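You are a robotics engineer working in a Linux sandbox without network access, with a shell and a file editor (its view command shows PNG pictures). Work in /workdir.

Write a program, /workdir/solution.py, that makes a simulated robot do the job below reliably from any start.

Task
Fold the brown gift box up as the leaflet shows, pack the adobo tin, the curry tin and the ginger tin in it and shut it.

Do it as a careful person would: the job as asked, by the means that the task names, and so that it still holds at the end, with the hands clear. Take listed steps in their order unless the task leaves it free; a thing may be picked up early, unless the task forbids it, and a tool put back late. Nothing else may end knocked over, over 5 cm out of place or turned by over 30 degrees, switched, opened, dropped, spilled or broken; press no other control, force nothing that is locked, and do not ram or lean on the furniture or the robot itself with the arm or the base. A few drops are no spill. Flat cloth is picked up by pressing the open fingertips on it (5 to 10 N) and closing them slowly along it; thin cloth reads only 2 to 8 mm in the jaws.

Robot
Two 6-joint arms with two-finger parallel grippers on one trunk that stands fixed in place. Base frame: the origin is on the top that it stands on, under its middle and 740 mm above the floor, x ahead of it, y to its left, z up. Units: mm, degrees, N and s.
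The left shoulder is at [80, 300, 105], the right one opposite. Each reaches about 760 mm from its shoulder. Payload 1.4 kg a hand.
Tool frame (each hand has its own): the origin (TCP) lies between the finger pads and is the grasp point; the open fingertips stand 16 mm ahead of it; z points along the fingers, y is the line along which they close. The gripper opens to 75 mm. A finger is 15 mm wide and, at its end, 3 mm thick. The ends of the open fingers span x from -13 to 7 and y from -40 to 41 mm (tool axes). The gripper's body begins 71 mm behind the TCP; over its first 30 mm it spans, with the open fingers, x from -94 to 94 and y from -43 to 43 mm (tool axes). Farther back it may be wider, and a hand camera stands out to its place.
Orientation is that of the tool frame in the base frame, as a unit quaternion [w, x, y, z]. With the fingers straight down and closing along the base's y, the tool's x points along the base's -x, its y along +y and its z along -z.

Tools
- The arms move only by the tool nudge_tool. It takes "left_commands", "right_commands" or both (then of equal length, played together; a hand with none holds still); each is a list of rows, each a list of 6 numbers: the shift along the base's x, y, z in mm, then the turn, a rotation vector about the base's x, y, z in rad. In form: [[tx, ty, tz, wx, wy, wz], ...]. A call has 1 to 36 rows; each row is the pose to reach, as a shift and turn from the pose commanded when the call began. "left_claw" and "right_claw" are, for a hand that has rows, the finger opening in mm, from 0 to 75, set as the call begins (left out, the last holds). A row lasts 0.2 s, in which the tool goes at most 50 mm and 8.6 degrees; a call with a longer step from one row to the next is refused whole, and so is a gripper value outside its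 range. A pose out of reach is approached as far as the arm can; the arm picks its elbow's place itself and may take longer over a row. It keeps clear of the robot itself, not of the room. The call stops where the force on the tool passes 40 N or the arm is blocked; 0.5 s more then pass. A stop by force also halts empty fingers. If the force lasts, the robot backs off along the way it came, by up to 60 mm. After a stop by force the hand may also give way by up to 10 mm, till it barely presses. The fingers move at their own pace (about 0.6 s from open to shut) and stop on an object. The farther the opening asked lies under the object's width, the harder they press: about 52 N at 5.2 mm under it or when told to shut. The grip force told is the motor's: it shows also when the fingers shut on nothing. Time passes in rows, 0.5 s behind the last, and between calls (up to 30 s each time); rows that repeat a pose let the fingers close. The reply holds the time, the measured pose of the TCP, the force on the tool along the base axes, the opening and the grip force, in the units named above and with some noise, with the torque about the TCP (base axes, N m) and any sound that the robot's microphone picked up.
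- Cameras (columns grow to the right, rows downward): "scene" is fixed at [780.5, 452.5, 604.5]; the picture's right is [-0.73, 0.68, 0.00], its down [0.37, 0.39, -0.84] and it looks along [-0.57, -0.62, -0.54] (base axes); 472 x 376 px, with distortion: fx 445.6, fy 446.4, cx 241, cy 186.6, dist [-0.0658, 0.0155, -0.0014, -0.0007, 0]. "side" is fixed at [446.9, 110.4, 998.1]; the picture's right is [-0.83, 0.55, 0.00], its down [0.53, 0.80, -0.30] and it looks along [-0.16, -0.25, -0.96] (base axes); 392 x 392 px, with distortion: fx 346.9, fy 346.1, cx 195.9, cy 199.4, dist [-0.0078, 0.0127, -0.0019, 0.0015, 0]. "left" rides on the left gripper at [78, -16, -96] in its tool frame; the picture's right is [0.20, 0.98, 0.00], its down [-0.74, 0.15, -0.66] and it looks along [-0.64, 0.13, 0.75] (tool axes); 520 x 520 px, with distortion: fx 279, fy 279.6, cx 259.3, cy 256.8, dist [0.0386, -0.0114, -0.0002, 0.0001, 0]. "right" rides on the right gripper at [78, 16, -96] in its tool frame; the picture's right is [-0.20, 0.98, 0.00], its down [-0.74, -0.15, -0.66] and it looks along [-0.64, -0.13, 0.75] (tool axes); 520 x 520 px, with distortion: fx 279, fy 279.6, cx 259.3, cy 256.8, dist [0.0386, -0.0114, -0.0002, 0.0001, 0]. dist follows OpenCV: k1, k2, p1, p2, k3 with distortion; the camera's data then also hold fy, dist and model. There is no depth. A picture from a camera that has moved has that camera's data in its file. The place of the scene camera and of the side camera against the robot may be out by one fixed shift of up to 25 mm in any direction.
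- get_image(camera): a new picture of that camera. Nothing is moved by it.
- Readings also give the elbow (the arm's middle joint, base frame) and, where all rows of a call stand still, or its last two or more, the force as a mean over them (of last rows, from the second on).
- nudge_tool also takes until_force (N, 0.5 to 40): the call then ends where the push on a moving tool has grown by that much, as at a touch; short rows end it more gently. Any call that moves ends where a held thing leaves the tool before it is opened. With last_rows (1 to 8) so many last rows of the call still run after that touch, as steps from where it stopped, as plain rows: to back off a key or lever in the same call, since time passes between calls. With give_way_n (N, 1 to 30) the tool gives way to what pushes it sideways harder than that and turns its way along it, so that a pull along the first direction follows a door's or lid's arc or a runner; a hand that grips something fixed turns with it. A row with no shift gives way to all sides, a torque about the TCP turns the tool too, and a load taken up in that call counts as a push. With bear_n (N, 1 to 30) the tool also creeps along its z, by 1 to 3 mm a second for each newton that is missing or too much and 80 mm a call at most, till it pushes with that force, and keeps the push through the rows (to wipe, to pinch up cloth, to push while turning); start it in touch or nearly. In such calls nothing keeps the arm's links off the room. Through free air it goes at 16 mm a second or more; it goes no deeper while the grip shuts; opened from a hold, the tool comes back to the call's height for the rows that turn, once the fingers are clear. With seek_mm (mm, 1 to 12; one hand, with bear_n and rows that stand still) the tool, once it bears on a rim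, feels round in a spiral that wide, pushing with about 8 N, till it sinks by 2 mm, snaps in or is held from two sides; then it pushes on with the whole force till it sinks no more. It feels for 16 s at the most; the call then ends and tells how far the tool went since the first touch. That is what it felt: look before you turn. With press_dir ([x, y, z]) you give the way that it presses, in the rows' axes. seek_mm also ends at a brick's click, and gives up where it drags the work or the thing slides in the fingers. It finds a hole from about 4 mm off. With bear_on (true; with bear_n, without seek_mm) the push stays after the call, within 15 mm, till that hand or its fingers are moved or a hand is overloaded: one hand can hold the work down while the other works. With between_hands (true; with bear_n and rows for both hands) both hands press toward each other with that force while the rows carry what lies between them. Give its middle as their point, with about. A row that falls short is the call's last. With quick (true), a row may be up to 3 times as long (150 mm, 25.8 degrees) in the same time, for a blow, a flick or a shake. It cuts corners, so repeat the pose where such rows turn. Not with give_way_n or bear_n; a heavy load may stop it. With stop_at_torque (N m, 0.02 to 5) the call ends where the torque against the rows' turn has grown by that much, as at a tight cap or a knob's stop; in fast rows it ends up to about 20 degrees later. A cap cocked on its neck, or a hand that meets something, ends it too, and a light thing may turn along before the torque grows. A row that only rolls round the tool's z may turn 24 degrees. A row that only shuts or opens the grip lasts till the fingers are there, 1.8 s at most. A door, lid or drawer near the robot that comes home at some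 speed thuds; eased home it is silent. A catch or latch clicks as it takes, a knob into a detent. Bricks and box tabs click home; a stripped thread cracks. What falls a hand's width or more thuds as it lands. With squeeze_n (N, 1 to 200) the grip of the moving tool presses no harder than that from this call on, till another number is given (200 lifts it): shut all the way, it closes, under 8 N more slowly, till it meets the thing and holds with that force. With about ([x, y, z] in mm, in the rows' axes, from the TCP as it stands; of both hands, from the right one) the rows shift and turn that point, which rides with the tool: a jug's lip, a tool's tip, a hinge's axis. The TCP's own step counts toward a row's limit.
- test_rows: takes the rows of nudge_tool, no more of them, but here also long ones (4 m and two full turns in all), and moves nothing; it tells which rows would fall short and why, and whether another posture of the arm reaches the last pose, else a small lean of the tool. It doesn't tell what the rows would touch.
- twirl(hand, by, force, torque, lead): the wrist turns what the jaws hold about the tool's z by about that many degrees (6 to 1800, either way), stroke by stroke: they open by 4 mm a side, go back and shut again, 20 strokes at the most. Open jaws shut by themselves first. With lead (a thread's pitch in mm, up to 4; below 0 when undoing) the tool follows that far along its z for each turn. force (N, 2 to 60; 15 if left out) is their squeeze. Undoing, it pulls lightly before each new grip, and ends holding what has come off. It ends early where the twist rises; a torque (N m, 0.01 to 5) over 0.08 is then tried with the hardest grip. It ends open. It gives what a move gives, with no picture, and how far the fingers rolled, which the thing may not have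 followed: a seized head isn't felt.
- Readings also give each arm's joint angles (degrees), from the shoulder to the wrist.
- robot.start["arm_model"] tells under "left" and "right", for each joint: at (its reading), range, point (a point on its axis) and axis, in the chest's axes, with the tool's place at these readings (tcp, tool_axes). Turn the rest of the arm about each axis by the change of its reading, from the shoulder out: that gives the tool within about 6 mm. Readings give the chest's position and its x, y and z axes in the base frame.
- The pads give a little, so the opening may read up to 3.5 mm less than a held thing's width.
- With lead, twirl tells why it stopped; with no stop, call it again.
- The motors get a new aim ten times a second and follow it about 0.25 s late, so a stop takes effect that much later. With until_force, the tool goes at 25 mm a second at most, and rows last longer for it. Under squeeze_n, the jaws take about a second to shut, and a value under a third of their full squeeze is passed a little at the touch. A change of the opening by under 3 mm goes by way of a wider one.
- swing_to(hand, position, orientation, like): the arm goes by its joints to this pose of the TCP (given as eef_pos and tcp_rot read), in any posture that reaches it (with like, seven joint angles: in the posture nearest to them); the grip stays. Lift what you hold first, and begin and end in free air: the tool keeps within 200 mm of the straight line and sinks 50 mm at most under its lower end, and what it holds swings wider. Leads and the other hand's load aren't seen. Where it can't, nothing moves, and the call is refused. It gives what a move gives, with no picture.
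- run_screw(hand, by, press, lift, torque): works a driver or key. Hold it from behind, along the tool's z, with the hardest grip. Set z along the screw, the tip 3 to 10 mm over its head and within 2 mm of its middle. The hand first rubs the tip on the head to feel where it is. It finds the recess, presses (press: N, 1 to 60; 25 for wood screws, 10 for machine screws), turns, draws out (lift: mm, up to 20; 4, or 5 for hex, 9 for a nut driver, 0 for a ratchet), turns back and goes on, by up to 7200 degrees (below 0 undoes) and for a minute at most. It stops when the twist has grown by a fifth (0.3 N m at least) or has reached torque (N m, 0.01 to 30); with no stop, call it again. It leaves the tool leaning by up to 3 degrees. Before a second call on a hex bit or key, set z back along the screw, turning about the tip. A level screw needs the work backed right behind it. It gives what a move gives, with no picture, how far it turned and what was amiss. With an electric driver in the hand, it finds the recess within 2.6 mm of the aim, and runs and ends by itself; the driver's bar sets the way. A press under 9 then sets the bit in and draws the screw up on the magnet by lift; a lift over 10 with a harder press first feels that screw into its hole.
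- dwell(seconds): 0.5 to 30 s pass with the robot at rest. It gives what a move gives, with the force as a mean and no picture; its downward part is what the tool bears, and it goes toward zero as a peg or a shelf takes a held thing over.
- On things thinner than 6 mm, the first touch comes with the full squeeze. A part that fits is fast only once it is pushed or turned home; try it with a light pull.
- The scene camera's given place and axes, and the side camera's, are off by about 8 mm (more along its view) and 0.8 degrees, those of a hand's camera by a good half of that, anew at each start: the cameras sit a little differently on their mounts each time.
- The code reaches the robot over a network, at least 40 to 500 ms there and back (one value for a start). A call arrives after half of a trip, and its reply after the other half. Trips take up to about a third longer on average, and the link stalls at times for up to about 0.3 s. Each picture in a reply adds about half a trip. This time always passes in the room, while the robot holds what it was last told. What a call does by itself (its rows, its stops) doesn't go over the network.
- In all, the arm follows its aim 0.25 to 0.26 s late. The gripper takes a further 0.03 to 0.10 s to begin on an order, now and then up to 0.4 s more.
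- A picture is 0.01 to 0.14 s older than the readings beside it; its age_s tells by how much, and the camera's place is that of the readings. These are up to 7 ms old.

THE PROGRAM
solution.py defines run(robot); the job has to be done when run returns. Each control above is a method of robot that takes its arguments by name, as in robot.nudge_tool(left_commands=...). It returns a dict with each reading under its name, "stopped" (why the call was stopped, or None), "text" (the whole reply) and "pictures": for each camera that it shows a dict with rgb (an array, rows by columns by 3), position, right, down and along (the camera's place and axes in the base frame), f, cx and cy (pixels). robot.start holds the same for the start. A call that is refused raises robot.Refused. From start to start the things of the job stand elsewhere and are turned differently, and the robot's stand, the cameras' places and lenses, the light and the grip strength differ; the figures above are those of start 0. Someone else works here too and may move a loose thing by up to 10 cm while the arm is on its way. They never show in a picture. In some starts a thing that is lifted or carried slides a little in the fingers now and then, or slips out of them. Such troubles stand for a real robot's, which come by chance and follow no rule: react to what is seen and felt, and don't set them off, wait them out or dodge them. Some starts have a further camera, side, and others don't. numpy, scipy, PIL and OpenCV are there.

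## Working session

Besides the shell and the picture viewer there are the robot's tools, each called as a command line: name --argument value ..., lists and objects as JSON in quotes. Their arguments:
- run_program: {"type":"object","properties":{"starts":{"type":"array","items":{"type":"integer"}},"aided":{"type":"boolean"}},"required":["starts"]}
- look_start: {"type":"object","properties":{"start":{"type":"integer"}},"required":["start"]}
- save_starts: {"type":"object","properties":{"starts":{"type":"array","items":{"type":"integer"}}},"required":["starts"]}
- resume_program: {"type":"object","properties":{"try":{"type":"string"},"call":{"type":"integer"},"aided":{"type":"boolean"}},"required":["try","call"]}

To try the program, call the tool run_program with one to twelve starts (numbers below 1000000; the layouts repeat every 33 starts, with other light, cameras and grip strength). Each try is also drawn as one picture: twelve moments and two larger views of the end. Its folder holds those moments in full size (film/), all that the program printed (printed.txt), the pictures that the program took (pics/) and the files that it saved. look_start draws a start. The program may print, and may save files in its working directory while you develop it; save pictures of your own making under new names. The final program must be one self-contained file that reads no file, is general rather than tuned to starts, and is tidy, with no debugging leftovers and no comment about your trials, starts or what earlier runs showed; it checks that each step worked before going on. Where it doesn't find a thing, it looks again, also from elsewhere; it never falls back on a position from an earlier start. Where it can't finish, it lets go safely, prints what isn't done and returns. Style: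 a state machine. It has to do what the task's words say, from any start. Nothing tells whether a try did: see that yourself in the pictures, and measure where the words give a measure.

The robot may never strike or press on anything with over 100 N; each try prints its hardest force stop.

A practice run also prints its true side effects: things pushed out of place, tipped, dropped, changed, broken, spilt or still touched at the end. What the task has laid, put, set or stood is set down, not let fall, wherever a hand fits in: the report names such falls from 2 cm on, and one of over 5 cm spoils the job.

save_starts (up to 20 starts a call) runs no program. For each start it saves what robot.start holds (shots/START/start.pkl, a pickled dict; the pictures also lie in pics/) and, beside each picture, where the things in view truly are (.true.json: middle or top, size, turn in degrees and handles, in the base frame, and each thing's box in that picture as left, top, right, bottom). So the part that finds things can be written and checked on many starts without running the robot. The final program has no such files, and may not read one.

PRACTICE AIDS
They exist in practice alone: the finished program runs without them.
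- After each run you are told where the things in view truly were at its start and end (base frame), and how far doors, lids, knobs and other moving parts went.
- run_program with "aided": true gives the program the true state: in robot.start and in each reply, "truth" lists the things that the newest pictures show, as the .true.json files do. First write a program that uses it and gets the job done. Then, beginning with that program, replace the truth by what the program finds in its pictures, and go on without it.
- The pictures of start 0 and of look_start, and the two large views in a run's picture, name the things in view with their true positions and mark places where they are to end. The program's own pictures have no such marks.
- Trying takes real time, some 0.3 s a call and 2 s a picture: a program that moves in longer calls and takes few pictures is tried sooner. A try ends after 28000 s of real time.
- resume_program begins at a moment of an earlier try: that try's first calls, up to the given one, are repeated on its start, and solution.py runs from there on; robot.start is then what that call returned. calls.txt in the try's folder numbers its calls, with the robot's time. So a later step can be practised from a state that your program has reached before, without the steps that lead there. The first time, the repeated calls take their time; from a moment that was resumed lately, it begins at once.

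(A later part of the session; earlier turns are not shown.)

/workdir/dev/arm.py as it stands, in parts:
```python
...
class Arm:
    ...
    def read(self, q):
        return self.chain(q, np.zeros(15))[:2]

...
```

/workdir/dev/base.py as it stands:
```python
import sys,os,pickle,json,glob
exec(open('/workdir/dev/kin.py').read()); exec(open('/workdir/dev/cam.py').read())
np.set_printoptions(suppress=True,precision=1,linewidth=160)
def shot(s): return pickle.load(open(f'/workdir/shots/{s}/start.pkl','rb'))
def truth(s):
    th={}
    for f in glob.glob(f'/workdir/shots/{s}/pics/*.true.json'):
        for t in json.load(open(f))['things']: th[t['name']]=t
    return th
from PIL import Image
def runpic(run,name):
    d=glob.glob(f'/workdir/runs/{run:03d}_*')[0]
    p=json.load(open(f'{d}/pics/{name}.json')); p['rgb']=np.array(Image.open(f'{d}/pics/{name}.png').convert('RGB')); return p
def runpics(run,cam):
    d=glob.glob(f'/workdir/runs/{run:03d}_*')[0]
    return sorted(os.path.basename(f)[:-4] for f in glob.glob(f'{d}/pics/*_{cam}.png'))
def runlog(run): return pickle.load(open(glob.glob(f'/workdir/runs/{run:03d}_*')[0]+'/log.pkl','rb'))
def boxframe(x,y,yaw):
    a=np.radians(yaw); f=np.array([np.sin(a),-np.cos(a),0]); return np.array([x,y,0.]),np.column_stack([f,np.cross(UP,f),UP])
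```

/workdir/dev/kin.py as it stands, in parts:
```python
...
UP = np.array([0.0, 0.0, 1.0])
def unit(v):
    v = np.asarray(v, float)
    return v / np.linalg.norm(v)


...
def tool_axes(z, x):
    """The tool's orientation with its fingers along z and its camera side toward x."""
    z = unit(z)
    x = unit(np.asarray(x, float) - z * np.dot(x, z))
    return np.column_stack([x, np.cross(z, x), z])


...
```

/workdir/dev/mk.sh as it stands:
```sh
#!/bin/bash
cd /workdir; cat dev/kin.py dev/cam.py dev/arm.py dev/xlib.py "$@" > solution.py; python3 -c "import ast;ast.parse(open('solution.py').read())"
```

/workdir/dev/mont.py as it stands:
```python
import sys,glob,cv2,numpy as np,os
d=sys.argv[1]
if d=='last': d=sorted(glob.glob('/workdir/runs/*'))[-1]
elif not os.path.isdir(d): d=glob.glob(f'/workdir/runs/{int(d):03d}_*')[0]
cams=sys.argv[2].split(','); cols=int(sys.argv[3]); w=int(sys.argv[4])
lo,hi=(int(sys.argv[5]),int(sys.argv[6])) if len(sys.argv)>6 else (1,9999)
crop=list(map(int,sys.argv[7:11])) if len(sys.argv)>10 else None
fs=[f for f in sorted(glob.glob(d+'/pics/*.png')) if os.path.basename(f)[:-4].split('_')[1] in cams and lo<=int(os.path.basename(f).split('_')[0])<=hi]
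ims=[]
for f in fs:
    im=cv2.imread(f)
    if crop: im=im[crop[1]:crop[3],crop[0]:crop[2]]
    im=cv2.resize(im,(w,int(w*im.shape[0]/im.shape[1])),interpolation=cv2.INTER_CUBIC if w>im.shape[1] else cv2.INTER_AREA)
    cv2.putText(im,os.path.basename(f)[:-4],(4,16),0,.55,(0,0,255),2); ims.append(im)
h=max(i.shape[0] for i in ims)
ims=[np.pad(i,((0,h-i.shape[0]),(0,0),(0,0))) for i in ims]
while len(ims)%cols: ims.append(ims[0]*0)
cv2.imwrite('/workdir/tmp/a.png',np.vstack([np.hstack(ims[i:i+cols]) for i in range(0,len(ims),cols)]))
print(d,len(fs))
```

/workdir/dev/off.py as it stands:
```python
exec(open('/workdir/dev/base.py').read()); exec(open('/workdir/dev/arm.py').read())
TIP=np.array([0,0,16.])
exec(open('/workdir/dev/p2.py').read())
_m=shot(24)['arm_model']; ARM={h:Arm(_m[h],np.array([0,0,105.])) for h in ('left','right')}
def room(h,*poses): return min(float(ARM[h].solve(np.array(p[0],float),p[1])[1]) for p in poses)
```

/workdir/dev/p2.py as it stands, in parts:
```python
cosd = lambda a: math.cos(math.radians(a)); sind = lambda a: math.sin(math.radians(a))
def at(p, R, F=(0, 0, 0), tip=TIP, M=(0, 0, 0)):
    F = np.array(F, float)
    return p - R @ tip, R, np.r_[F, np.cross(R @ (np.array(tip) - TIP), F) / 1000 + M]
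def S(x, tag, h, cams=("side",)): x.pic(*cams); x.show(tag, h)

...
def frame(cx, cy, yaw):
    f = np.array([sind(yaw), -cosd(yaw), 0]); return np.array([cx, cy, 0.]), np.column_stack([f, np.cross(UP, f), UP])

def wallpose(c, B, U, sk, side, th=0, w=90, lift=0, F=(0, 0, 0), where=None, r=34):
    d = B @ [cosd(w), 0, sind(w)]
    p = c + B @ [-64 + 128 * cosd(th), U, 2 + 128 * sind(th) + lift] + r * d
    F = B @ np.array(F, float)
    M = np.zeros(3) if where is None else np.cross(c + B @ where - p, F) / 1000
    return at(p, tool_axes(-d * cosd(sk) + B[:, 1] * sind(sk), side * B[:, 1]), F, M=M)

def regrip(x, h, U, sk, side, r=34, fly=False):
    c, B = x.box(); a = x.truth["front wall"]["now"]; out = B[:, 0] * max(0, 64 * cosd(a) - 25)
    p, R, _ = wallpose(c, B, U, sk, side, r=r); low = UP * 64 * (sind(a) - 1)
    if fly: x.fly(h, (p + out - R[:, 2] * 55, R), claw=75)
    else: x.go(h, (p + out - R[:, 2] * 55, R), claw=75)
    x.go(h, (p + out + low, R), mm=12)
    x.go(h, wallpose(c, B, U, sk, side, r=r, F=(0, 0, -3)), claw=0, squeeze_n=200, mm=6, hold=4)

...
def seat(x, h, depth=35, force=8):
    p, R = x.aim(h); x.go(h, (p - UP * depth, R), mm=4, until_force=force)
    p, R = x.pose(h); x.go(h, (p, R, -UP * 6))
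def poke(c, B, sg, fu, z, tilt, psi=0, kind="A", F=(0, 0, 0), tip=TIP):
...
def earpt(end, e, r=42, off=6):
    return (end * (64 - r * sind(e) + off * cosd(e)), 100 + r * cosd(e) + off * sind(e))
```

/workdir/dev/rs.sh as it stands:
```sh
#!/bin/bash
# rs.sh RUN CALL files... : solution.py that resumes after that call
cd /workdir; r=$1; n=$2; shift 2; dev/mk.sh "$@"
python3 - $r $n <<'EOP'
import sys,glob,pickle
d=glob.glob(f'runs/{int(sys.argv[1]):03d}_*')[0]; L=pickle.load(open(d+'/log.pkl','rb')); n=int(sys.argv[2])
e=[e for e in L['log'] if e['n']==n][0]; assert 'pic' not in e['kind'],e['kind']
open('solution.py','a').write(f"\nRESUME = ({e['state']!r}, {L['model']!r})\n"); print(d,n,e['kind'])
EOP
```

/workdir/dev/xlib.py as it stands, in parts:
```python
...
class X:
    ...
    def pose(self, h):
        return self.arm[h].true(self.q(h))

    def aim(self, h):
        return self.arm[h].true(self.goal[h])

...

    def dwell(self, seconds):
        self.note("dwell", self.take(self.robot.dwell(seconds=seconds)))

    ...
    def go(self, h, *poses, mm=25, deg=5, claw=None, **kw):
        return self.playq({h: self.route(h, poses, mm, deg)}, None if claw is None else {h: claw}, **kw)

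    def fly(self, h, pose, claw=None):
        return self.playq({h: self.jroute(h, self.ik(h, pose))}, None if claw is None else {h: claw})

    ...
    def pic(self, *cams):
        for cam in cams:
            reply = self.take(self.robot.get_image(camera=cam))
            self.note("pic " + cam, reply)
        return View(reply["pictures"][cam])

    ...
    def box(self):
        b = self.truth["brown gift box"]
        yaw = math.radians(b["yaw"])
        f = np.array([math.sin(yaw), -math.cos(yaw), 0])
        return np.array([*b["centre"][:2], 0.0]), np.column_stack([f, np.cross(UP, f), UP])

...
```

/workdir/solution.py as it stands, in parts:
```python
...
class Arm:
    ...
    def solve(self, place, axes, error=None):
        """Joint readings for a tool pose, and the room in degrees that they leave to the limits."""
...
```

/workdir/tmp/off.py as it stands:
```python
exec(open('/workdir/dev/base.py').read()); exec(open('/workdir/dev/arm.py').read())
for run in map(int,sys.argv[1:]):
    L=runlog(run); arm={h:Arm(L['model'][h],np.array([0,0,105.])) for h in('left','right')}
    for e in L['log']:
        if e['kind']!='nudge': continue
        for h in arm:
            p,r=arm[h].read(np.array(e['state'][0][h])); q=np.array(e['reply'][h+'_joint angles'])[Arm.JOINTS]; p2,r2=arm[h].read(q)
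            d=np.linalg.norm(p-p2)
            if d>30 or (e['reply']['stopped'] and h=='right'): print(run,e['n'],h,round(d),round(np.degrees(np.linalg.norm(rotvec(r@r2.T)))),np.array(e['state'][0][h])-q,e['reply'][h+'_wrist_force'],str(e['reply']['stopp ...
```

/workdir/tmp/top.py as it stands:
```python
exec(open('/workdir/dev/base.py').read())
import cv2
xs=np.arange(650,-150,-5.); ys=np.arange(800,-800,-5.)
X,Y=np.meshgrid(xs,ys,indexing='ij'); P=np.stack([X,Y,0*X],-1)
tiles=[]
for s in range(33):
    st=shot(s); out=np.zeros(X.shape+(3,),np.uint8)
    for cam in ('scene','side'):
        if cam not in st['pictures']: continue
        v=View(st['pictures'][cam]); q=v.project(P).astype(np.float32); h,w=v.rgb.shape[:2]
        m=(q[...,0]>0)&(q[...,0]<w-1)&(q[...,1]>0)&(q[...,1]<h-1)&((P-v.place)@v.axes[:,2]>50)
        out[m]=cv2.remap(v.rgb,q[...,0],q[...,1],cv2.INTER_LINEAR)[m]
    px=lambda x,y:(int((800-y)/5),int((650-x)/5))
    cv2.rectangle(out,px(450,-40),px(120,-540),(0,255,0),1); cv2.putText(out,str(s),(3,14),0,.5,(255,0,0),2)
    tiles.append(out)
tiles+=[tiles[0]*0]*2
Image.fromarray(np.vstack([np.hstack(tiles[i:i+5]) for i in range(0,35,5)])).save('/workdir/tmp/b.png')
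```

View /workdir/tmp/b.png

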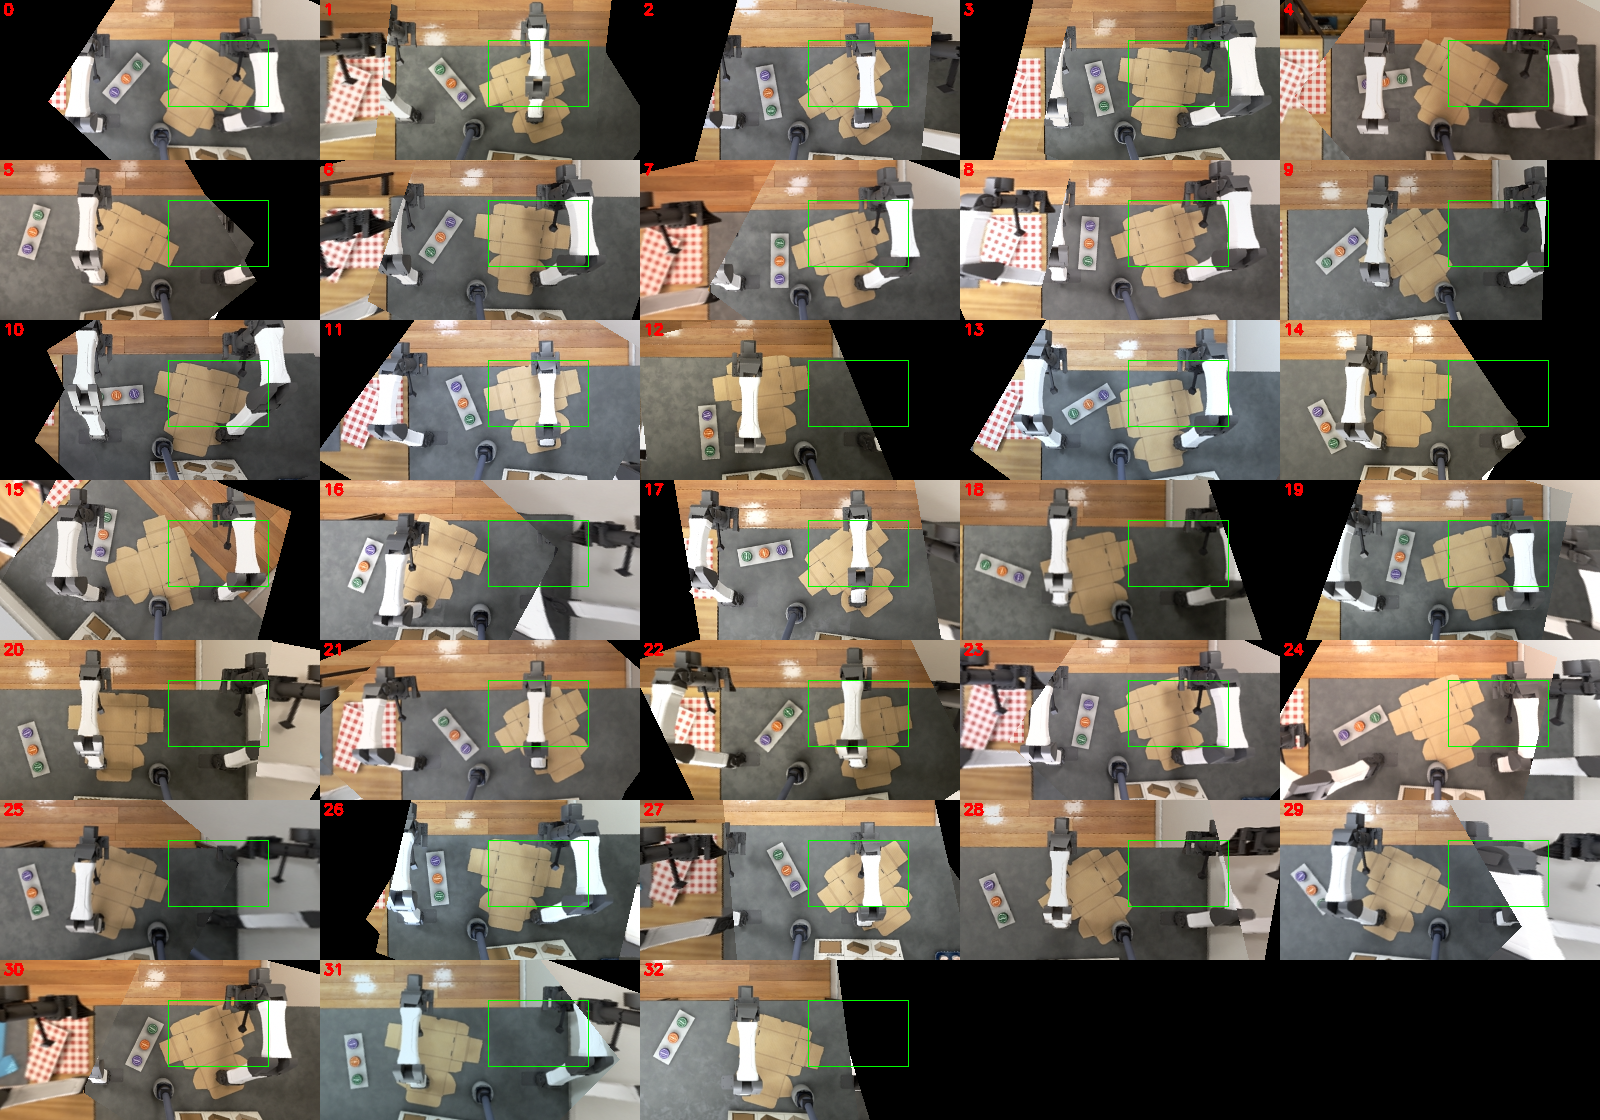

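```bash
cd /workdir
cat >> dev/p2.py <<'EOF'
def poke(c, B, sg, fu, z, a, b=0, chi=90, F=(0, 0, 0), tip=TIP):
    f, o = B[:, 0], sg * B[:, 1]; tan = lambda v: math.tan(math.radians(v))
    zt = unit(-UP - o * tan(a) - f * tan(b)); y = np.cross(-UP, f * cosd(chi) + o * sind(chi))
    return at(c + f * fu[0] + o * fu[1] + UP * z, tool_axes(zt, np.cross(y, zt)), f * F[0] + o * F[1] + UP * F[2], tip)
def ears(x, h, sg):
    c, B = x.box(); K = lambda *a, **k: poke(c, B, sg, *a, **k)
    x.fly(h, K((-95, 210), 70, 50, 5)[:2], claw=0)
    x.go(h, K((-100, 148), 35, 52, 5), *[K(earpt(-1, e, r), 33, a, b, F=(1.5 * cosd(e), -1.5 * sind(e), 0)) for e, r, a, b in ((0, 48, 52, 5), (30, 48, 52, 12), (60, 44, 48, 20), (90, 42, 42, 20))], mm=12); S(x, "back ear", h, ("side", "scene"))
    x.go(h, K((0, 175), 40, 42, 10), K((95, 185), 40, 38, 5), K((95, 142), 28, 38, 5), *[K(earpt(1, e), 28, 38, 0, F=(-1.5 * cosd(e), -1.5 * sind(e), 0)) for e in (0, 30, 60, 88)], mm=15); S(x, "front ear", h, ("side", "scene"))
    x.go(h, K((5, 175), 30, 38)); x.go(h, K((0, 170), 25, 38), claw=48); S(x, "pre ram", h, ("side", "scene"))
    x.go(h, K((0, 125), 25, 38), K((0, 100), 25, 38, F=(0, -3, 0)), K((0, 72), 25, 38, F=(0, -3, 0)), mm=12); S(x, "ram", h, ("side", "scene"))
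    x.go(h, K((0, 48), 25, 35, F=(0, -2, 0)), claw=75, mm=8, hold=4); S(x, "spread", h, ("side", "scene", h))
    x.dwell(20)
    x.go(h, K((0, 100), 25, 38), K((0, 180), 35, 38), claw=40); S(x, "out", h, ("side", "scene"))
def holdwall(x, g, U, sk, side, to, down=12):
    c, B = x.box(); p, R, _ = wallpose(c, B, U, sk, side)
    x.fly(g, (p - R[:, 2] * 80 + B[:, 0] * 15, R), claw=75)
    regrip(x, g, U, sk, side); x.go(g, wallpose(*frame(*to), U, sk, side), mm=15)
    seat(x, g); p, R = x.aim(g); x.go(g, (p, R, -UP * down)); S(x, "hold", g, ("side", "scene"))
EOF
cat > dev/e24.py <<'EOF'
def main(x):
    x.pic("side")
    holdwall(x, "right", 55, -30, 1, (305, -255, 268)); ears(x, "left", -1)
EOF
cat > tmp/s6.py <<'EOF'
exec(open('/workdir/dev/off.py').read())
def sets(c,B,sg):
    K = lambda *a, **k: poke(c, B, sg, *a, **k)
    return [K((-95, 210), 70, 50, 5),K((-100, 148), 35, 52, 5),K(earpt(-1,90),33,42,20)],[K((95, 185), 40, 38, 5),K((95, 142), 28, 38, 5)],[K((0, 170), 25, 38),K((0, 48), 25, 35)],[K((0,260),15,40,25,0),K((0,150),70,35,25,0)],[K((10,92),85,10,30,0),K((10,100),22,0,30,0)]
for g in ((353,-220,287),(305,-255,268),(300,-280,270),(280,-280,265),(300,-200,270),(300,-150,270)):
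    c,B=frame(*g); print(g,[round(room('left',*s)) for s in sets(c,B,-1)],round(room('right',wallpose(c,B,55,-30,1))))
for g in ((320,-150,230),(340,-150,230),(340,-150,220),(350,-130,235)):
    c,B=frame(*g); print(g,[round(room('right',*s)) for s in sets(c,B,1)],round(room('left',wallpose(c,B,-55,30,-1))))
EOF
python3 tmp/s6.py
```

```text
(353, -220, 287) [56, 53, 56, 27, 14] -1
(305, -255, 268) [50, 55, 47, 41, 26] 9
(300, -280, 270) [54, 59, 35, 42, 9] -2
(280, -280, 265) [51, 58, 39, 44, 22] 1
(300, -200, 270) [48, 43, 56, 32, 36] 25
(300, -150, 270) [44, 36, 53, 29, 41] 34
(320, -150, 230) [14, 6, 21, 21, 30] 24
(340, -150, 230) [17, 10, 23, 21, 33] 21
(340, -150, 220) [15, 17, 17, 9, 26] 8
(350, -130, 235) [20, 16, 26, 21, 37] 25
```

```bash
cd /workdir; sed -i 's/"right", 55, -30, 1/"right", 65, -22, 1/' dev/e24.py; dev/rs.sh 46 106 dev/p2.py dev/e24.py
```

```text
runs/046_start24 106 nudge
```

resume_program --try "046_start24" --call 106 --aided true

```text
start 24: the program ran to its end; ended at 202 s after 1 calls; force stops 0; side effects: none; picture: runs/048_start24/film.png
truly, at the start (base frame, mm): brown gift box middle [325.0, 6.0, 2.0], turned 112.0 degrees; adobo tin middle [277.0, 308.0, 17.0], turned 20.0 degrees; brown gift box inside top [321.0, 4.0, 3.0], turned 112.0 degrees; curry tin middle [234.0, 385.0, 17.0], turned 29.0 degrees; ginger tin middle [192.0, 462.0, 17.0], turned 38.0 degrees; brown gift box left inner wall middle [401.0, -187.0, 2.0], turned to 0.0 degrees (shut 90.0, open 0.0); brown gift box left wall top middle [388.0, -154.0, 2.0], turned to 0.0 degrees (shut 90.0, open 0.0); brown gift box left outer wall middle [375.0, -121.0, 2.0], turned to 0.0 degrees (shut 90.0, open 0.0); brown gift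 box left back ear middle [284.0, -149.0, 2.0], turned to 0.0 degrees (shut 90.0, open 0.0); brown gift box left front ear middle [461.0, -79.0, 2.0], turned to -0.0 degrees (shut 90.0, open 0.0); white tin board middle [234.0, 385.0, 4.0], turned 29.0 degrees; brown gift box left lid wing middle [189.0, -173.0, 2.0], turned to 0.0 degrees (shut 90.0, open 0.0); brown gift box back wall middle [235.0, -30.0, 2.0], turned to -0.0 degrees (shut 90.0, open 0.0); brown gift box front wall middle [414.0, 41.0, 2.0], turned to 0.0 degrees (shut 90.0, open 0.0); brown gift box lid middle [147.0, -65.0, 2.0], turned to -0.0 degrees (shut 90.0, open 0.0); brown gift box tuck flap middle [62.0, -99.0, 2.0], turned to -0.0 degrees (shut 90.0, open 0.0)
truly, at the end (base frame, mm): brown gift box middle [353.0, -219.0, 2.0], turned -74.0 degrees; adobo tin middle [277.0, 308.0, 17.0], turned 20.0 degrees; brown gift box inside top [357.0, -218.0, 3.0], turned -74.0 degrees; curry tin middle [234.0, 385.0, 17.0], turned 29.0 degrees; ginger tin middle [192.0, 462.0, 17.0], turned 38.0 degrees; brown gift box left lid wing middle [400.0, -84.0, 129.0], turned to 0.9 degrees (shut 90.0, open 0.0); brown gift box left back ear middle [383.0, -76.0, 32.0], turned to -1.1 degrees (shut 90.0, open 0.0); brown gift box left inner wall middle [295.0, -21.0, 3.0], turned to 0.0 degrees (shut 90.0, open 0.0); brown gift box left wall top middle [305.0, -54.0, 2.0], turned to 0.1 degrees (shut 90.0, open 0.0); brown gift box tuck flap middle [446.0, -192.0, 218.0], turned to -0.6 degrees (shut 90.0, open 0.0); brown gift box lid middle [433.0, -196.0, 128.0], turned to 1.0 degrees (shut 90.0, open 0.0); brown gift box left outer wall middle [315.0, -89.0, 2.0], turned to 0.6 degrees (shut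 90.0, open 0.0); brown gift box left front ear middle [255.0, -124.0, 39.0], turned to 47.2 degrees (shut 90.0, open 0.0); brown gift box right front ear middle [310.0, -366.0, 26.0], turned to 0.6 degrees (shut 90.0, open 0.0); brown gift box back wall middle [419.0, -200.0, 34.0], turned to 80.8 degrees (shut 90.0, open 0.0); brown gift box right inner wall middle [411.0, -418.0, 2.0], turned to -0.0 degrees (shut 90.0, open 0.0)
truly, parts that move: brown gift box left inner wall turns from 90 (shut) to 0 (open) degrees: 0 at the start, 0 to 0 on the way, 0 at the end; brown gift box left wall top turns from 90 (shut) to 0 (open) degrees: 0 at the start, 0 to 0.1 on the way, 0.1 at the end; brown gift box left outer wall turns from 90 (shut) to 0 (open) degrees: 0 at the start, 0 to 0.6 on the way, 0.6 at the end; brown gift box left back ear turns from 90 (shut) to 0 (open) degrees: 0 at the start, -1.1 to 0 on the way, -1.1 at the end; brown gift box left front ear turns from 90 (shut) to 0 (open) degrees: -0 at the start, -0 to 47.2 on the way, 47.2 at the end; brown gift box left lid wing turns from 90 (shut) to 0 (open) degrees: 0 at the start, 0 to 0.9 on the way, 0.9 at the end; brown gift box back wall turns from 90 (shut) to 0 (open) degrees: -0 at the start, -0 to 80.8 on the way, 80.8 at the end; brown gift box front wall turns from 90 (shut) to 0 (open) degrees: 0 at the start, 0 to 0 on the way, 0 at the end
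UNREACHABLE right [ 304.9 -337.8  125. ] z=[-0.1  0.4 -0.9] q=[ -16.1   -2.7  106.7   84.9   67.9 -121.6] room=-3.6
```

```bash
cd /workdir; cat > dev/dry.py <<'EOF'
"""IK dry run of solution.py (resume build): prints the least room of each move."""
import sys, pickle, glob
ns = {}; exec(open('/workdir/solution.py').read(), ns); np = ns['np']; X = ns['X']
class R: pass
r = R(); r.start = {"left_eef_pos": 0, "arm_model": ns['RESUME'][1]}
for h in ('left', 'right'):
    q = np.zeros(7); q[[0, 1, 3, 4, 5, 6]] = ns['RESUME'][0][1][h]; r.start[h + '_joint angles'] = q; r.start[h + '_finger_gap'] = 0; r.start[h + '_wrist_force'] = [0, 0, 0]
x = X(r, *ns['RESUME']); low = [999]; bad = []
def send(cmds, claws=None, **kw):
    for h in cmds: x.now[h + '_joint angles'][[0, 1, 3, 4, 5, 6]] = x.goal[h]
    return {"stopped": None}
def ik(h, pose):
    q, room = x.arm[h].solve(np.array(pose[0], float), pose[1]); low[0] = min(low[0], room)
    if room < 3 and not bad: bad.append(f"{h} q={q.round()}")
    return q
def show(tag, h, *a): print(tag, round(float(low[0])), *bad, end=' | '); low[0] = 999; bad.clear()
def expect(cx, cy, yaw): x.truth["brown gift box"].update(centre=[cx, cy, 2], yaw=yaw)
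x.send, x.ik, x.show, x.expect = send, ik, show, expect; x.pic = x.dwell = lambda *a: None
ns['main'](x); show('end', 0); print()
EOF
python3 - <<'EOF'
s=open('/workdir/dev/xlib.py').read()
s=s.replace("    def dwell(self, seconds):","    def expect(self, *a): pass\n\n    def dwell(self, seconds):")
open('/workdir/dev/xlib.py','w').write(s)
s=open('/workdir/dev/p2.py').read()
s=s.replace("x.go(g, wallpose(*frame(*to), U, sk, side), mm=15)\n","x.go(g, wallpose(*frame(*to), U, sk, side), mm=15); x.expect(*to)\n")
s=s.replace("x.go(h, (p - UP * depth, R), mm=4, until_force=force)\n    p, R = x.pose(h);","x.go(h, (p - UP * depth, R), mm=4, until_force=force)\n    p, R = x.pose(h) if x.now.get('stopped') else (p, R);")
open('/workdir/dev/p2.py','w').write(s)
EOF
sed -i 's/"right", 65, -22, 1/"right", 60, -28, -1/' dev/e24.py; dev/rs.sh 46 106 dev/p2.py dev/e24.py; python3 dev/dry.py
```

```text
runs/046_start24 106 nudge
hold 3 | back ear 50 | front ear 54 | pre ram 63 | ram 59 | spread 50 | out 54 | end 999 | 
```

resume_program --try "046_start24" --call 106 --aided true

```text
start 24: the program ran to its end; ended at 266 s after 33 calls; force stops 0; side effects: gift box front is still touched; picture: runs/049_start24/film.png
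truly, at the start (base frame, mm): brown gift box middle [325.0, 6.0, 2.0], turned 112.0 degrees; adobo tin middle [277.0, 308.0, 17.0], turned 20.0 degrees; brown gift box inside top [321.0, 4.0, 3.0], turned 112.0 degrees; curry tin middle [234.0, 385.0, 17.0], turned 29.0 degrees; ginger tin middle [192.0, 462.0, 17.0], turned 38.0 degrees; brown gift box left inner wall middle [401.0, -187.0, 2.0], turned to 0.0 degrees (shut 90.0, open 0.0); brown gift box left wall top middle [388.0, -154.0, 2.0], turned to 0.0 degrees (shut 90.0, open 0.0); brown gift box left outer wall middle [375.0, -121.0, 2.0], turned to 0.0 degrees (shut 90.0, open 0.0); brown gift box left back ear middle [284.0, -149.0, 2.0], turned to 0.0 degrees (shut 90.0, open 0.0); brown gift box left front ear middle [461.0, -79.0, 2.0], turned to -0.0 degrees (shut 90.0, open 0.0); white tin board middle [234.0, 385.0, 4.0], turned 29.0 degrees; brown gift box left lid wing middle [189.0, -173.0, 2.0], turned to 0.0 degrees (shut 90.0, open 0.0); brown gift box back wall middle [235.0, -30.0, 2.0], turned to -0.0 degrees (shut 90.0, open 0.0); brown gift box front wall middle [414.0, 41.0, 2.0], turned to 0.0 degrees (shut 90.0, open 0.0); brown gift box lid middle [147.0, -65.0, 2.0], turned to -0.0 degrees (shut 90.0, open 0.0); brown gift box tuck flap middle [62.0, -99.0, 2.0], turned to -0.0 degrees (shut 90.0, open 0.0)
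truly, at the end (base frame, mm): brown gift box middle [304.0, -256.0, 2.0], turned -91.0 degrees; adobo tin middle [277.0, 308.0, 17.0], turned 20.0 degrees; brown gift box inside top [308.0, -256.0, 3.0], turned -91.0 degrees; curry tin middle [234.0, 385.0, 17.0], turned 29.0 degrees; ginger tin middle [192.0, 462.0, 17.0], turned 38.0 degrees; brown gift box left wall top middle [308.0, -84.0, 2.0], turned to 0.0 degrees (shut 90.0, open 0.0); brown gift box left inner wall middle [309.0, -49.0, 2.0], turned to 0.0 degrees (shut 90.0, open 0.0); brown gift box right front ear middle [236.0, -383.0, 33.0], turned to -0.3 degrees (shut 90.0, open 0.0); brown gift box left outer wall middle [307.0, -120.0, 2.0], turned to 0.0 degrees (shut 90.0, open 0.0); brown gift box front wall middle [239.0, -255.0, 34.0], turned to 88.2 degrees (shut 90.0, open 0.0); brown gift box left back ear middle [370.0, -130.0, 33.0], turned to 12.7 degrees (shut 90.0, open 0.0); brown gift box left front ear middle [269.0, -148.0, 34.0], turned to 75.6 degrees (shut 90.0, open 0.0); brown gift box right outer wall middle [301.0, -392.0, 2.0], turned to 0.8 degrees (shut 90.0, open 0.0); brown gift box right wall top middle [300.0, -428.0, 2.0], turned to 0.0 degrees (shut 90.0, open 0.0); brown gift box left lid wing middle [387.0, -143.0, 129.0], turned to 13.0 degrees (shut 90.0, open 0.0); brown gift box right back ear middle [371.0, -387.0, 32.0], turned to -1.0 degrees (shut 90.0, open 0.0)
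truly, parts that move: brown gift box left inner wall turns from 90 (shut) to 0 (open) degrees: 0 at the start, 0 to 0 on the way, 0 at the end; brown gift box left wall top turns from 90 (shut) to 0 (open) degrees: 0 at the start, 0 to 0.1 on the way, 0 at the end; brown gift box left outer wall turns from 90 (shut) to 0 (open) degrees: 0 at the start, -1.8 to 0.6 on the way, 0 at the end; brown gift box left back ear turns from 90 (shut) to 0 (open) degrees: 0 at the start, -1.1 to 12.7 on the way, 12.7 at the end; brown gift box left front ear turns from 90 (shut) to 0 (open) degrees: -0 at the start, -0 to 156.5 on the way, 75.6 at the end; brown gift box left lid wing turns from 90 (shut) to 0 (open) degrees: 0 at the start, 0 to 13 on the way, 13 at the end; brown gift box back wall turns from 90 (shut) to 0 (open) degrees: -0 at the start, -0 to 80.8 on the way, 80.3 at the end; brown gift box front wall turns from 90 (shut) to 0 (open) degrees: 0 at the start, 0 to 89 on the way, 88.2 at the end
STOPPED 113 stopped in row 6 (right hand): the force on the tool changed by as much as was asked; the commanded pose now lies on the row's line, as far along as the tool got
117 hold r tip=[60.6 60.5 22.4] err=[-0.8  2.  -2.6] rot=[1. 0. 0.] gap=2 box 305,-255,3 y-92 t1 bw=75 fw=89 lbe=-1 lfe=47 llw=1 low=1 l=1 rbe=-1 row=1 tf=-1
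121 back ear l tip=[-16.1 -97.5  40. ] err=[-1.1 12.9  7. ] rot=[ 3.  1. -1.] gap=0 box 308,-259,4 y-94 t1 bw=81 fw=89 lbe=13 lfe=47 llw=13 low=-2 l=1 rbe=-1 row=2 tf=-1
124 front ear l tip=[  23.4 -103.    31.1] err=[-3.9  7.9  3.1] rot=[ 2.  1. -0.] gap=0 box 308,-259,3 y-93 t1 bw=81 fw=89 lbe=13 lfe=92 llw=13 low=-2 l=1 rbe=-1 row=2 tf=-1
128 pre ram l tip=[   1.5 -175.5   20.5] err=[-3.7 -1.6 -4.5] rot=[0. 0. 0.] gap=48 box 307,-259,2 y-93 t1 bw=81 fw=89 lbe=13 lfe=51 llw=13 low=-1 l=1 rbe=-1 row=1 tf=-1
131 ram l tip=[ -3.1 -58.   36.8] err=[-6.5 16.9 11.8] rot=[ 4.  2. -1.] gap=48 box 307,-258,2 y-93 t0 bw=81 fw=89 lbe=13 lfe=140 llw=13 low=-1 l=1 rbe=-1 row=1 tf=-1
135 spread l tip=[ -5.7 -35.4  36.3] err=[-7.7 15.5 11.3] rot=[ 4.  2. -0.] gap=75 box 306,-258,2 y-93 t0 bw=80 fw=89 lbe=13 lfe=156 llw=13 low=-1 l=1 rbe=-1 row=1 tf=-1
139 out l tip=[  -8.  -178.2   32.2] err=[-3.9  2.8 -2.8] rot=[0. 0. 0.] gap=40 box 304,-256,2 y-91 t0 bw=80 fw=88 lbe=13 lfe=76 llw=13 l=1 rbe=-1 row=1 tf=-1
```

```bash
cd /workdir; rm -f tmp/a.png; python3 dev/mont.py last scene 3 520 0 999 60 30 330 250
```

```text
/workdir/runs/049_start24 7
```

View /workdir/tmp/a.png

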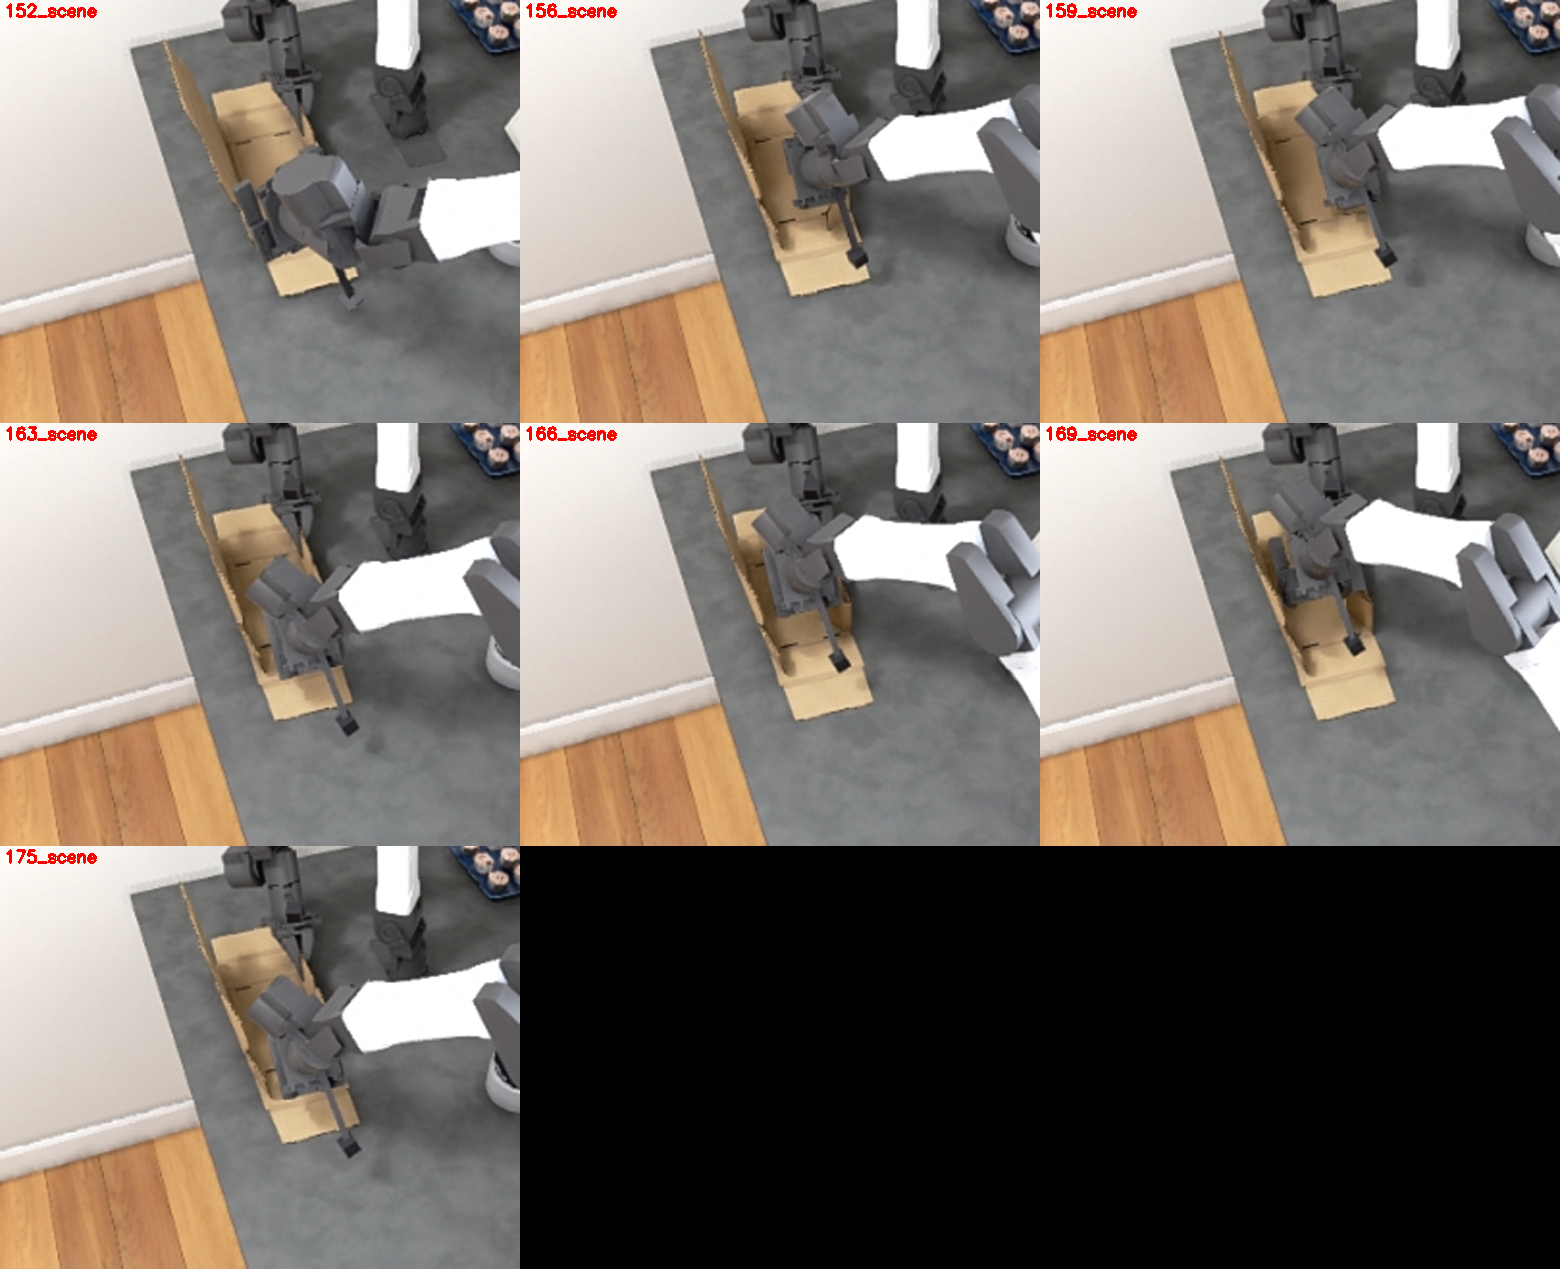

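```bash
cd /workdir; cat > dev/e24.py <<'EOF'
def main(x):
    x.pic("side"); h = "left"; sg = -1
    p, R = x.aim(h); x.go(h, (p - R[:, 2] * 70 + UP * 20, R)); S(x, "away", h)
    holdwall(x, "right", 60, -28, -1, (305, -255, 268))
    c, B = x.box(); K = lambda *a, **k: poke(c, B, sg, *a, **k)
    x.fly(h, K((-100, 230), 80, 50, 5)[:2], claw=0); S(x, "flown", h)
    x.go(h, K((-100, 145), 35, 52, 5)); S(x, "behind", h, ("side", "scene", h))
    for e, r, a, b in ((0, 45, 52, 5), (30, 45, 52, 12), (60, 44, 48, 20), (90, 42, 42, 20)):
        x.go(h, K(earpt(-1, e, r), 33, a, b, F=(1 * cosd(e), -1 * sind(e), 0)), mm=12); S(x, f"e{e}", h, ("side", h))
EOF
dev/rs.sh 46 106 dev/p2.py dev/e24.py; python3 dev/dry.py
```

```text
runs/046_start24 106 nudge
away 41 | hold 3 | flown 48 | behind 49 | e0 53 | e30 56 | e60 64 | e90 71 | end 999 | 
```

resume_program --try "046_start24" --call 106 --aided true

```text
start 24: the program ran to its end; ended at 235 s after 31 calls; force stops 0; side effects: gift box front is still touched; gift box left dust is still touched; gift box left back ear is still touched; picture: runs/050_start24/film.png
truly, at the start (base frame, mm): brown gift box middle [325.0, 6.0, 2.0], turned 112.0 degrees; adobo tin middle [277.0, 308.0, 17.0], turned 20.0 degrees; brown gift box inside top [321.0, 4.0, 3.0], turned 112.0 degrees; curry tin middle [234.0, 385.0, 17.0], turned 29.0 degrees; ginger tin middle [192.0, 462.0, 17.0], turned 38.0 degrees; brown gift box left inner wall middle [401.0, -187.0, 2.0], turned to 0.0 degrees (shut 90.0, open 0.0); brown gift box left wall top middle [388.0, -154.0, 2.0], turned to 0.0 degrees (shut 90.0, open 0.0); brown gift box left outer wall middle [375.0, -121.0, 2.0], turned to 0.0 degrees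 (shut 90.0, open 0.0); brown gift box left back ear middle [284.0, -149.0, 2.0], turned to 0.0 degrees (shut 90.0, open 0.0); brown gift box left front ear middle [461.0, -79.0, 2.0], turned to -0.0 degrees (shut 90.0, open 0.0); white tin board middle [234.0, 385.0, 4.0], turned 29.0 degrees; brown gift box left lid wing middle [189.0, -173.0, 2.0], turned to 0.0 degrees (shut 90.0, open 0.0); brown gift box back wall middle [235.0, -30.0, 2.0], turned to -0.0 degrees (shut 90.0, open 0.0); brown gift box front wall middle [414.0, 41.0, 2.0], turned to 0.0 degrees (shut 90.0, open 0.0); brown gift box lid middle [147.0, -65.0, 2.0], turned to -0.0 degrees (shut 90.0, open 0.0); brown gift box tuck flap middle [62.0, -99.0, 2.0], turned to -0.0 degrees (shut 90.0, open 0.0)
truly, at the end (base frame, mm): brown gift box middle [309.0, -258.0, 3.0], turned -96.0 degrees; adobo tin middle [277.0, 308.0, 17.0], turned 20.0 degrees; brown gift box inside top [313.0, -259.0, 5.0], turned -96.0 degrees; curry tin middle [234.0, 385.0, 17.0], turned 29.0 degrees; ginger tin middle [192.0, 462.0, 17.0], turned 38.0 degrees; brown gift box left outer wall middle [323.0, -123.0, 4.0], turned to -3.1 degrees (shut 90.0, open 0.0); brown gift box left back ear middle [355.0, -154.0, 35.0], turned to 72.4 degrees (shut 90.0, open 0.0); brown gift box left wall top middle [326.0, -87.0, 2.0], turned to 1.2 degrees (shut 90.0, open 0.0); brown gift box left front ear middle [278.0, -136.0, 36.0], turned to 47.2 degrees (shut 90.0, open 0.0); brown gift box right front ear middle [233.0, -380.0, 32.0], turned to 0.6 degrees (shut 90.0, open 0.0); brown gift box front wall middle [245.0, -252.0, 35.0], turned to 89.9 degrees (shut 90.0, open 0.0); brown gift box left inner wall middle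 [330.0, -52.0, 2.0], turned to 1.2 degrees (shut 90.0, open 0.0); brown gift box right outer wall middle [295.0, -394.0, 2.0], turned to 1.5 degrees (shut 90.0, open 0.0); brown gift box left lid wing middle [348.0, -170.0, 130.0], turned to 86.2 degrees (shut 90.0, open 0.0); brown gift box right wall top middle [292.0, -429.0, 2.0], turned to 0.0 degrees (shut 90.0, open 0.0); brown gift box right back ear middle [359.0, -393.0, 32.0], turned to -1.1 degrees (shut 90.0, open 0.0)
truly, parts that move: brown gift box left inner wall turns from 90 (shut) to 0 (open) degrees: 0 at the start, 0 to 1.3 on the way, 1.2 at the end; brown gift box left wall top turns from 90 (shut) to 0 (open) degrees: 0 at the start, 0 to 1.3 on the way, 1.2 at the end; brown gift box left outer wall turns from 90 (shut) to 0 (open) degrees: 0 at the start, -4.6 to 0.8 on the way, -3.1 at the end; brown gift box left back ear turns from 90 (shut) to 0 (open) degrees: 0 at the start, -1.1 to 72.4 on the way, 72.4 at the end; brown gift box left front ear turns from 90 (shut) to 0 (open) degrees: -0 at the start, -0 to 47.2 on the way, 47.2 at the end; brown gift box left lid wing turns from 90 (shut) to 0 (open) degrees: 0 at the start, 0 to 86.2 on the way, 86.2 at the end; brown gift box back wall turns from 90 (shut) to 0 (open) degrees: -0 at the start, -0 to 101.1 on the way, 92.9 at the end; brown gift box front wall turns from 90 (shut) to 0 (open) degrees: 0 at the start, 0 to 89.9 on the way, 89.9 at the end
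109 away l tip=[ -74.3 -247.3  223.1] err=[-0.2  0.9  0. ] rot=[0. 1. 0.] gap=60 box 353,-219,2 y-74 t0 bw=81 fw=52 lbe=-1 lfe=47 llw=1 low=1 l=1 rbe=1 rfe=1 tf=-1
STOPPED 115 stopped in row 6 (right hand): the force on the tool changed by as much as was asked; the commanded pose now lies on the row's line, as far along as the tool got
119 hold r tip=[61.  60.6 22.6] err=[-0.6  2.2 -2.8] rot=[1. 0. 0.] gap=2 box 303,-251,3 y-92 t1 bw=78 fw=89 lbe=-1 lfe=47 llw=1 low=1 l=1 rbe=-1 rfe=1 row=1 tf=-1
121 flown l tip=[-101.2 -229.3   68. ] err=[ -1.2   0.7 -12. ] rot=[-1. -1.  1.] gap=0 box 303,-251,3 y-92 t1 bw=78 fw=89 lbe=-1 lfe=47 llw=1 low=1 l=1 rbe=-1 rfe=1 row=1 tf=-1
125 behind l tip=[ -97.1 -148.7   21.9] err=[  2.8  -2.7 -13.1] rot=[-2. -1.  1.] gap=0 box 303,-252,2 y-92 t1 bw=78 fw=89 lbe=-1 lfe=47 low=1 l=1 rbe=-1 rfe=1 row=1 tf=-1
128 e0 l tip=[ -68.1 -147.7   15.1] err=[  1.9  -2.7 -17.9] rot=[-1. -2.  1.] gap=0 box 303,-251,2 y-92 t0 bw=78 fw=89 lbe=10 lfe=47 llw=2 low=1 l=1 rbe=-1 rfe=1 row=1 tf=-1
131 e30 l tip=[ -48.6 -146.2   16. ] err=[ -0.9  -4.2 -17. ] rot=[-2. -2.  1.] gap=0 box 302,-251,2 y-92 t0 bw=78 fw=89 lbe=20 lfe=47 llw=2 low=-1 l=1 rbe=-1 rfe=1 row=1 tf=-1
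134 e60 l tip=[ -35.7 -152.1   18. ] err=[-17.9 -18.9 -15. ] rot=[-2. -1.  5.] gap=0 box 307,-256,4 y-95 t1 bw=101 fw=90 lbe=30 lfe=47 liw=1 llw=15 low=-5 lwt=1 l=1 rbe=-1 rfe=1 row=1 tf=-1
137 e90 l tip=[ -10.2 -122.3   16.9] err=[ -2.4  -8.7 -16.1] rot=[-2. -1.  2.] gap=0 box 309,-258,3 y-96 t1 bw=93 fw=90 lbe=72 lfe=47 liw=1 llw=86 low=-3 lwt=1 l=1 rbe=-1 rfe=1 row=2 tf=-1
```

```bash
cd /workdir; rm -f tmp/a.png; python3 dev/mont.py last left 3 460; cp tmp/a.png tmp/b.png; python3 - <<'EOF'
exec(open('/workdir/dev/base.py').read())
L=runlog(50)['log']
for e in L:
    if e['n'] in (107,108,120,122,126,129) and 'nudge' in e['kind']:
        s=e['state']; print(e['n'],'sent',np.round(s[0]['left'],1),'goal',np.round(s[1]['left'],1),'q',np.round(np.array(e['reply']['left_joint angles'])[[0,1,3,4,5,6]],1), e['reply']['left_wrist_force'])
EOF
```

```text
/workdir/runs/050_start24 5
108 sent [ 23.2 -15.3 116.4  15.4  42.3 -20.8] goal [ 23.6 -14.3 117.2  14.7  43.  -20. ] q [ 23.8 -14.4 117.5  14.1  43.3 -20.2] [-0.5, -1.8, -3.1]
120 sent [ 32.6  21.8  95.5  27.8  50.5 -46.9] goal [ 32.2  20.7  96.4  27.1  49.8 -46.1] q [ 32.5  21.9  97.2  25.4  50.7 -45.1] [-5.7, 3.2, -1.1]
122 sent [ 41.6  33.3  91.2  11.7  54.6 -35.1] goal [ 41.2  32.3  92.1  12.5  53.9 -35.9] q [ 41.5  33.3  92.4  12.8  55.  -35.1] [-4.9, 4.7, -0.4]
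126 sent [ 44.4  26.6 101.1   7.9  55.4 -32.5] goal [ 43.8  27.6 100.1   7.8  55.6 -33.5] q [ 43.7  29.7 100.1   7.8  55.7 -32.8] [5.9, -3.3, 0.7]
129 sent [ 48.4  21.5 109.7  -0.6  61.8 -27.9] goal [ 47.7  22.6 108.8  -0.2  62.1 -28.9] q [ 47.4  24.6 108.7  -0.1  62.5 -28. ] [4.9, -2.4, -0.3]
```

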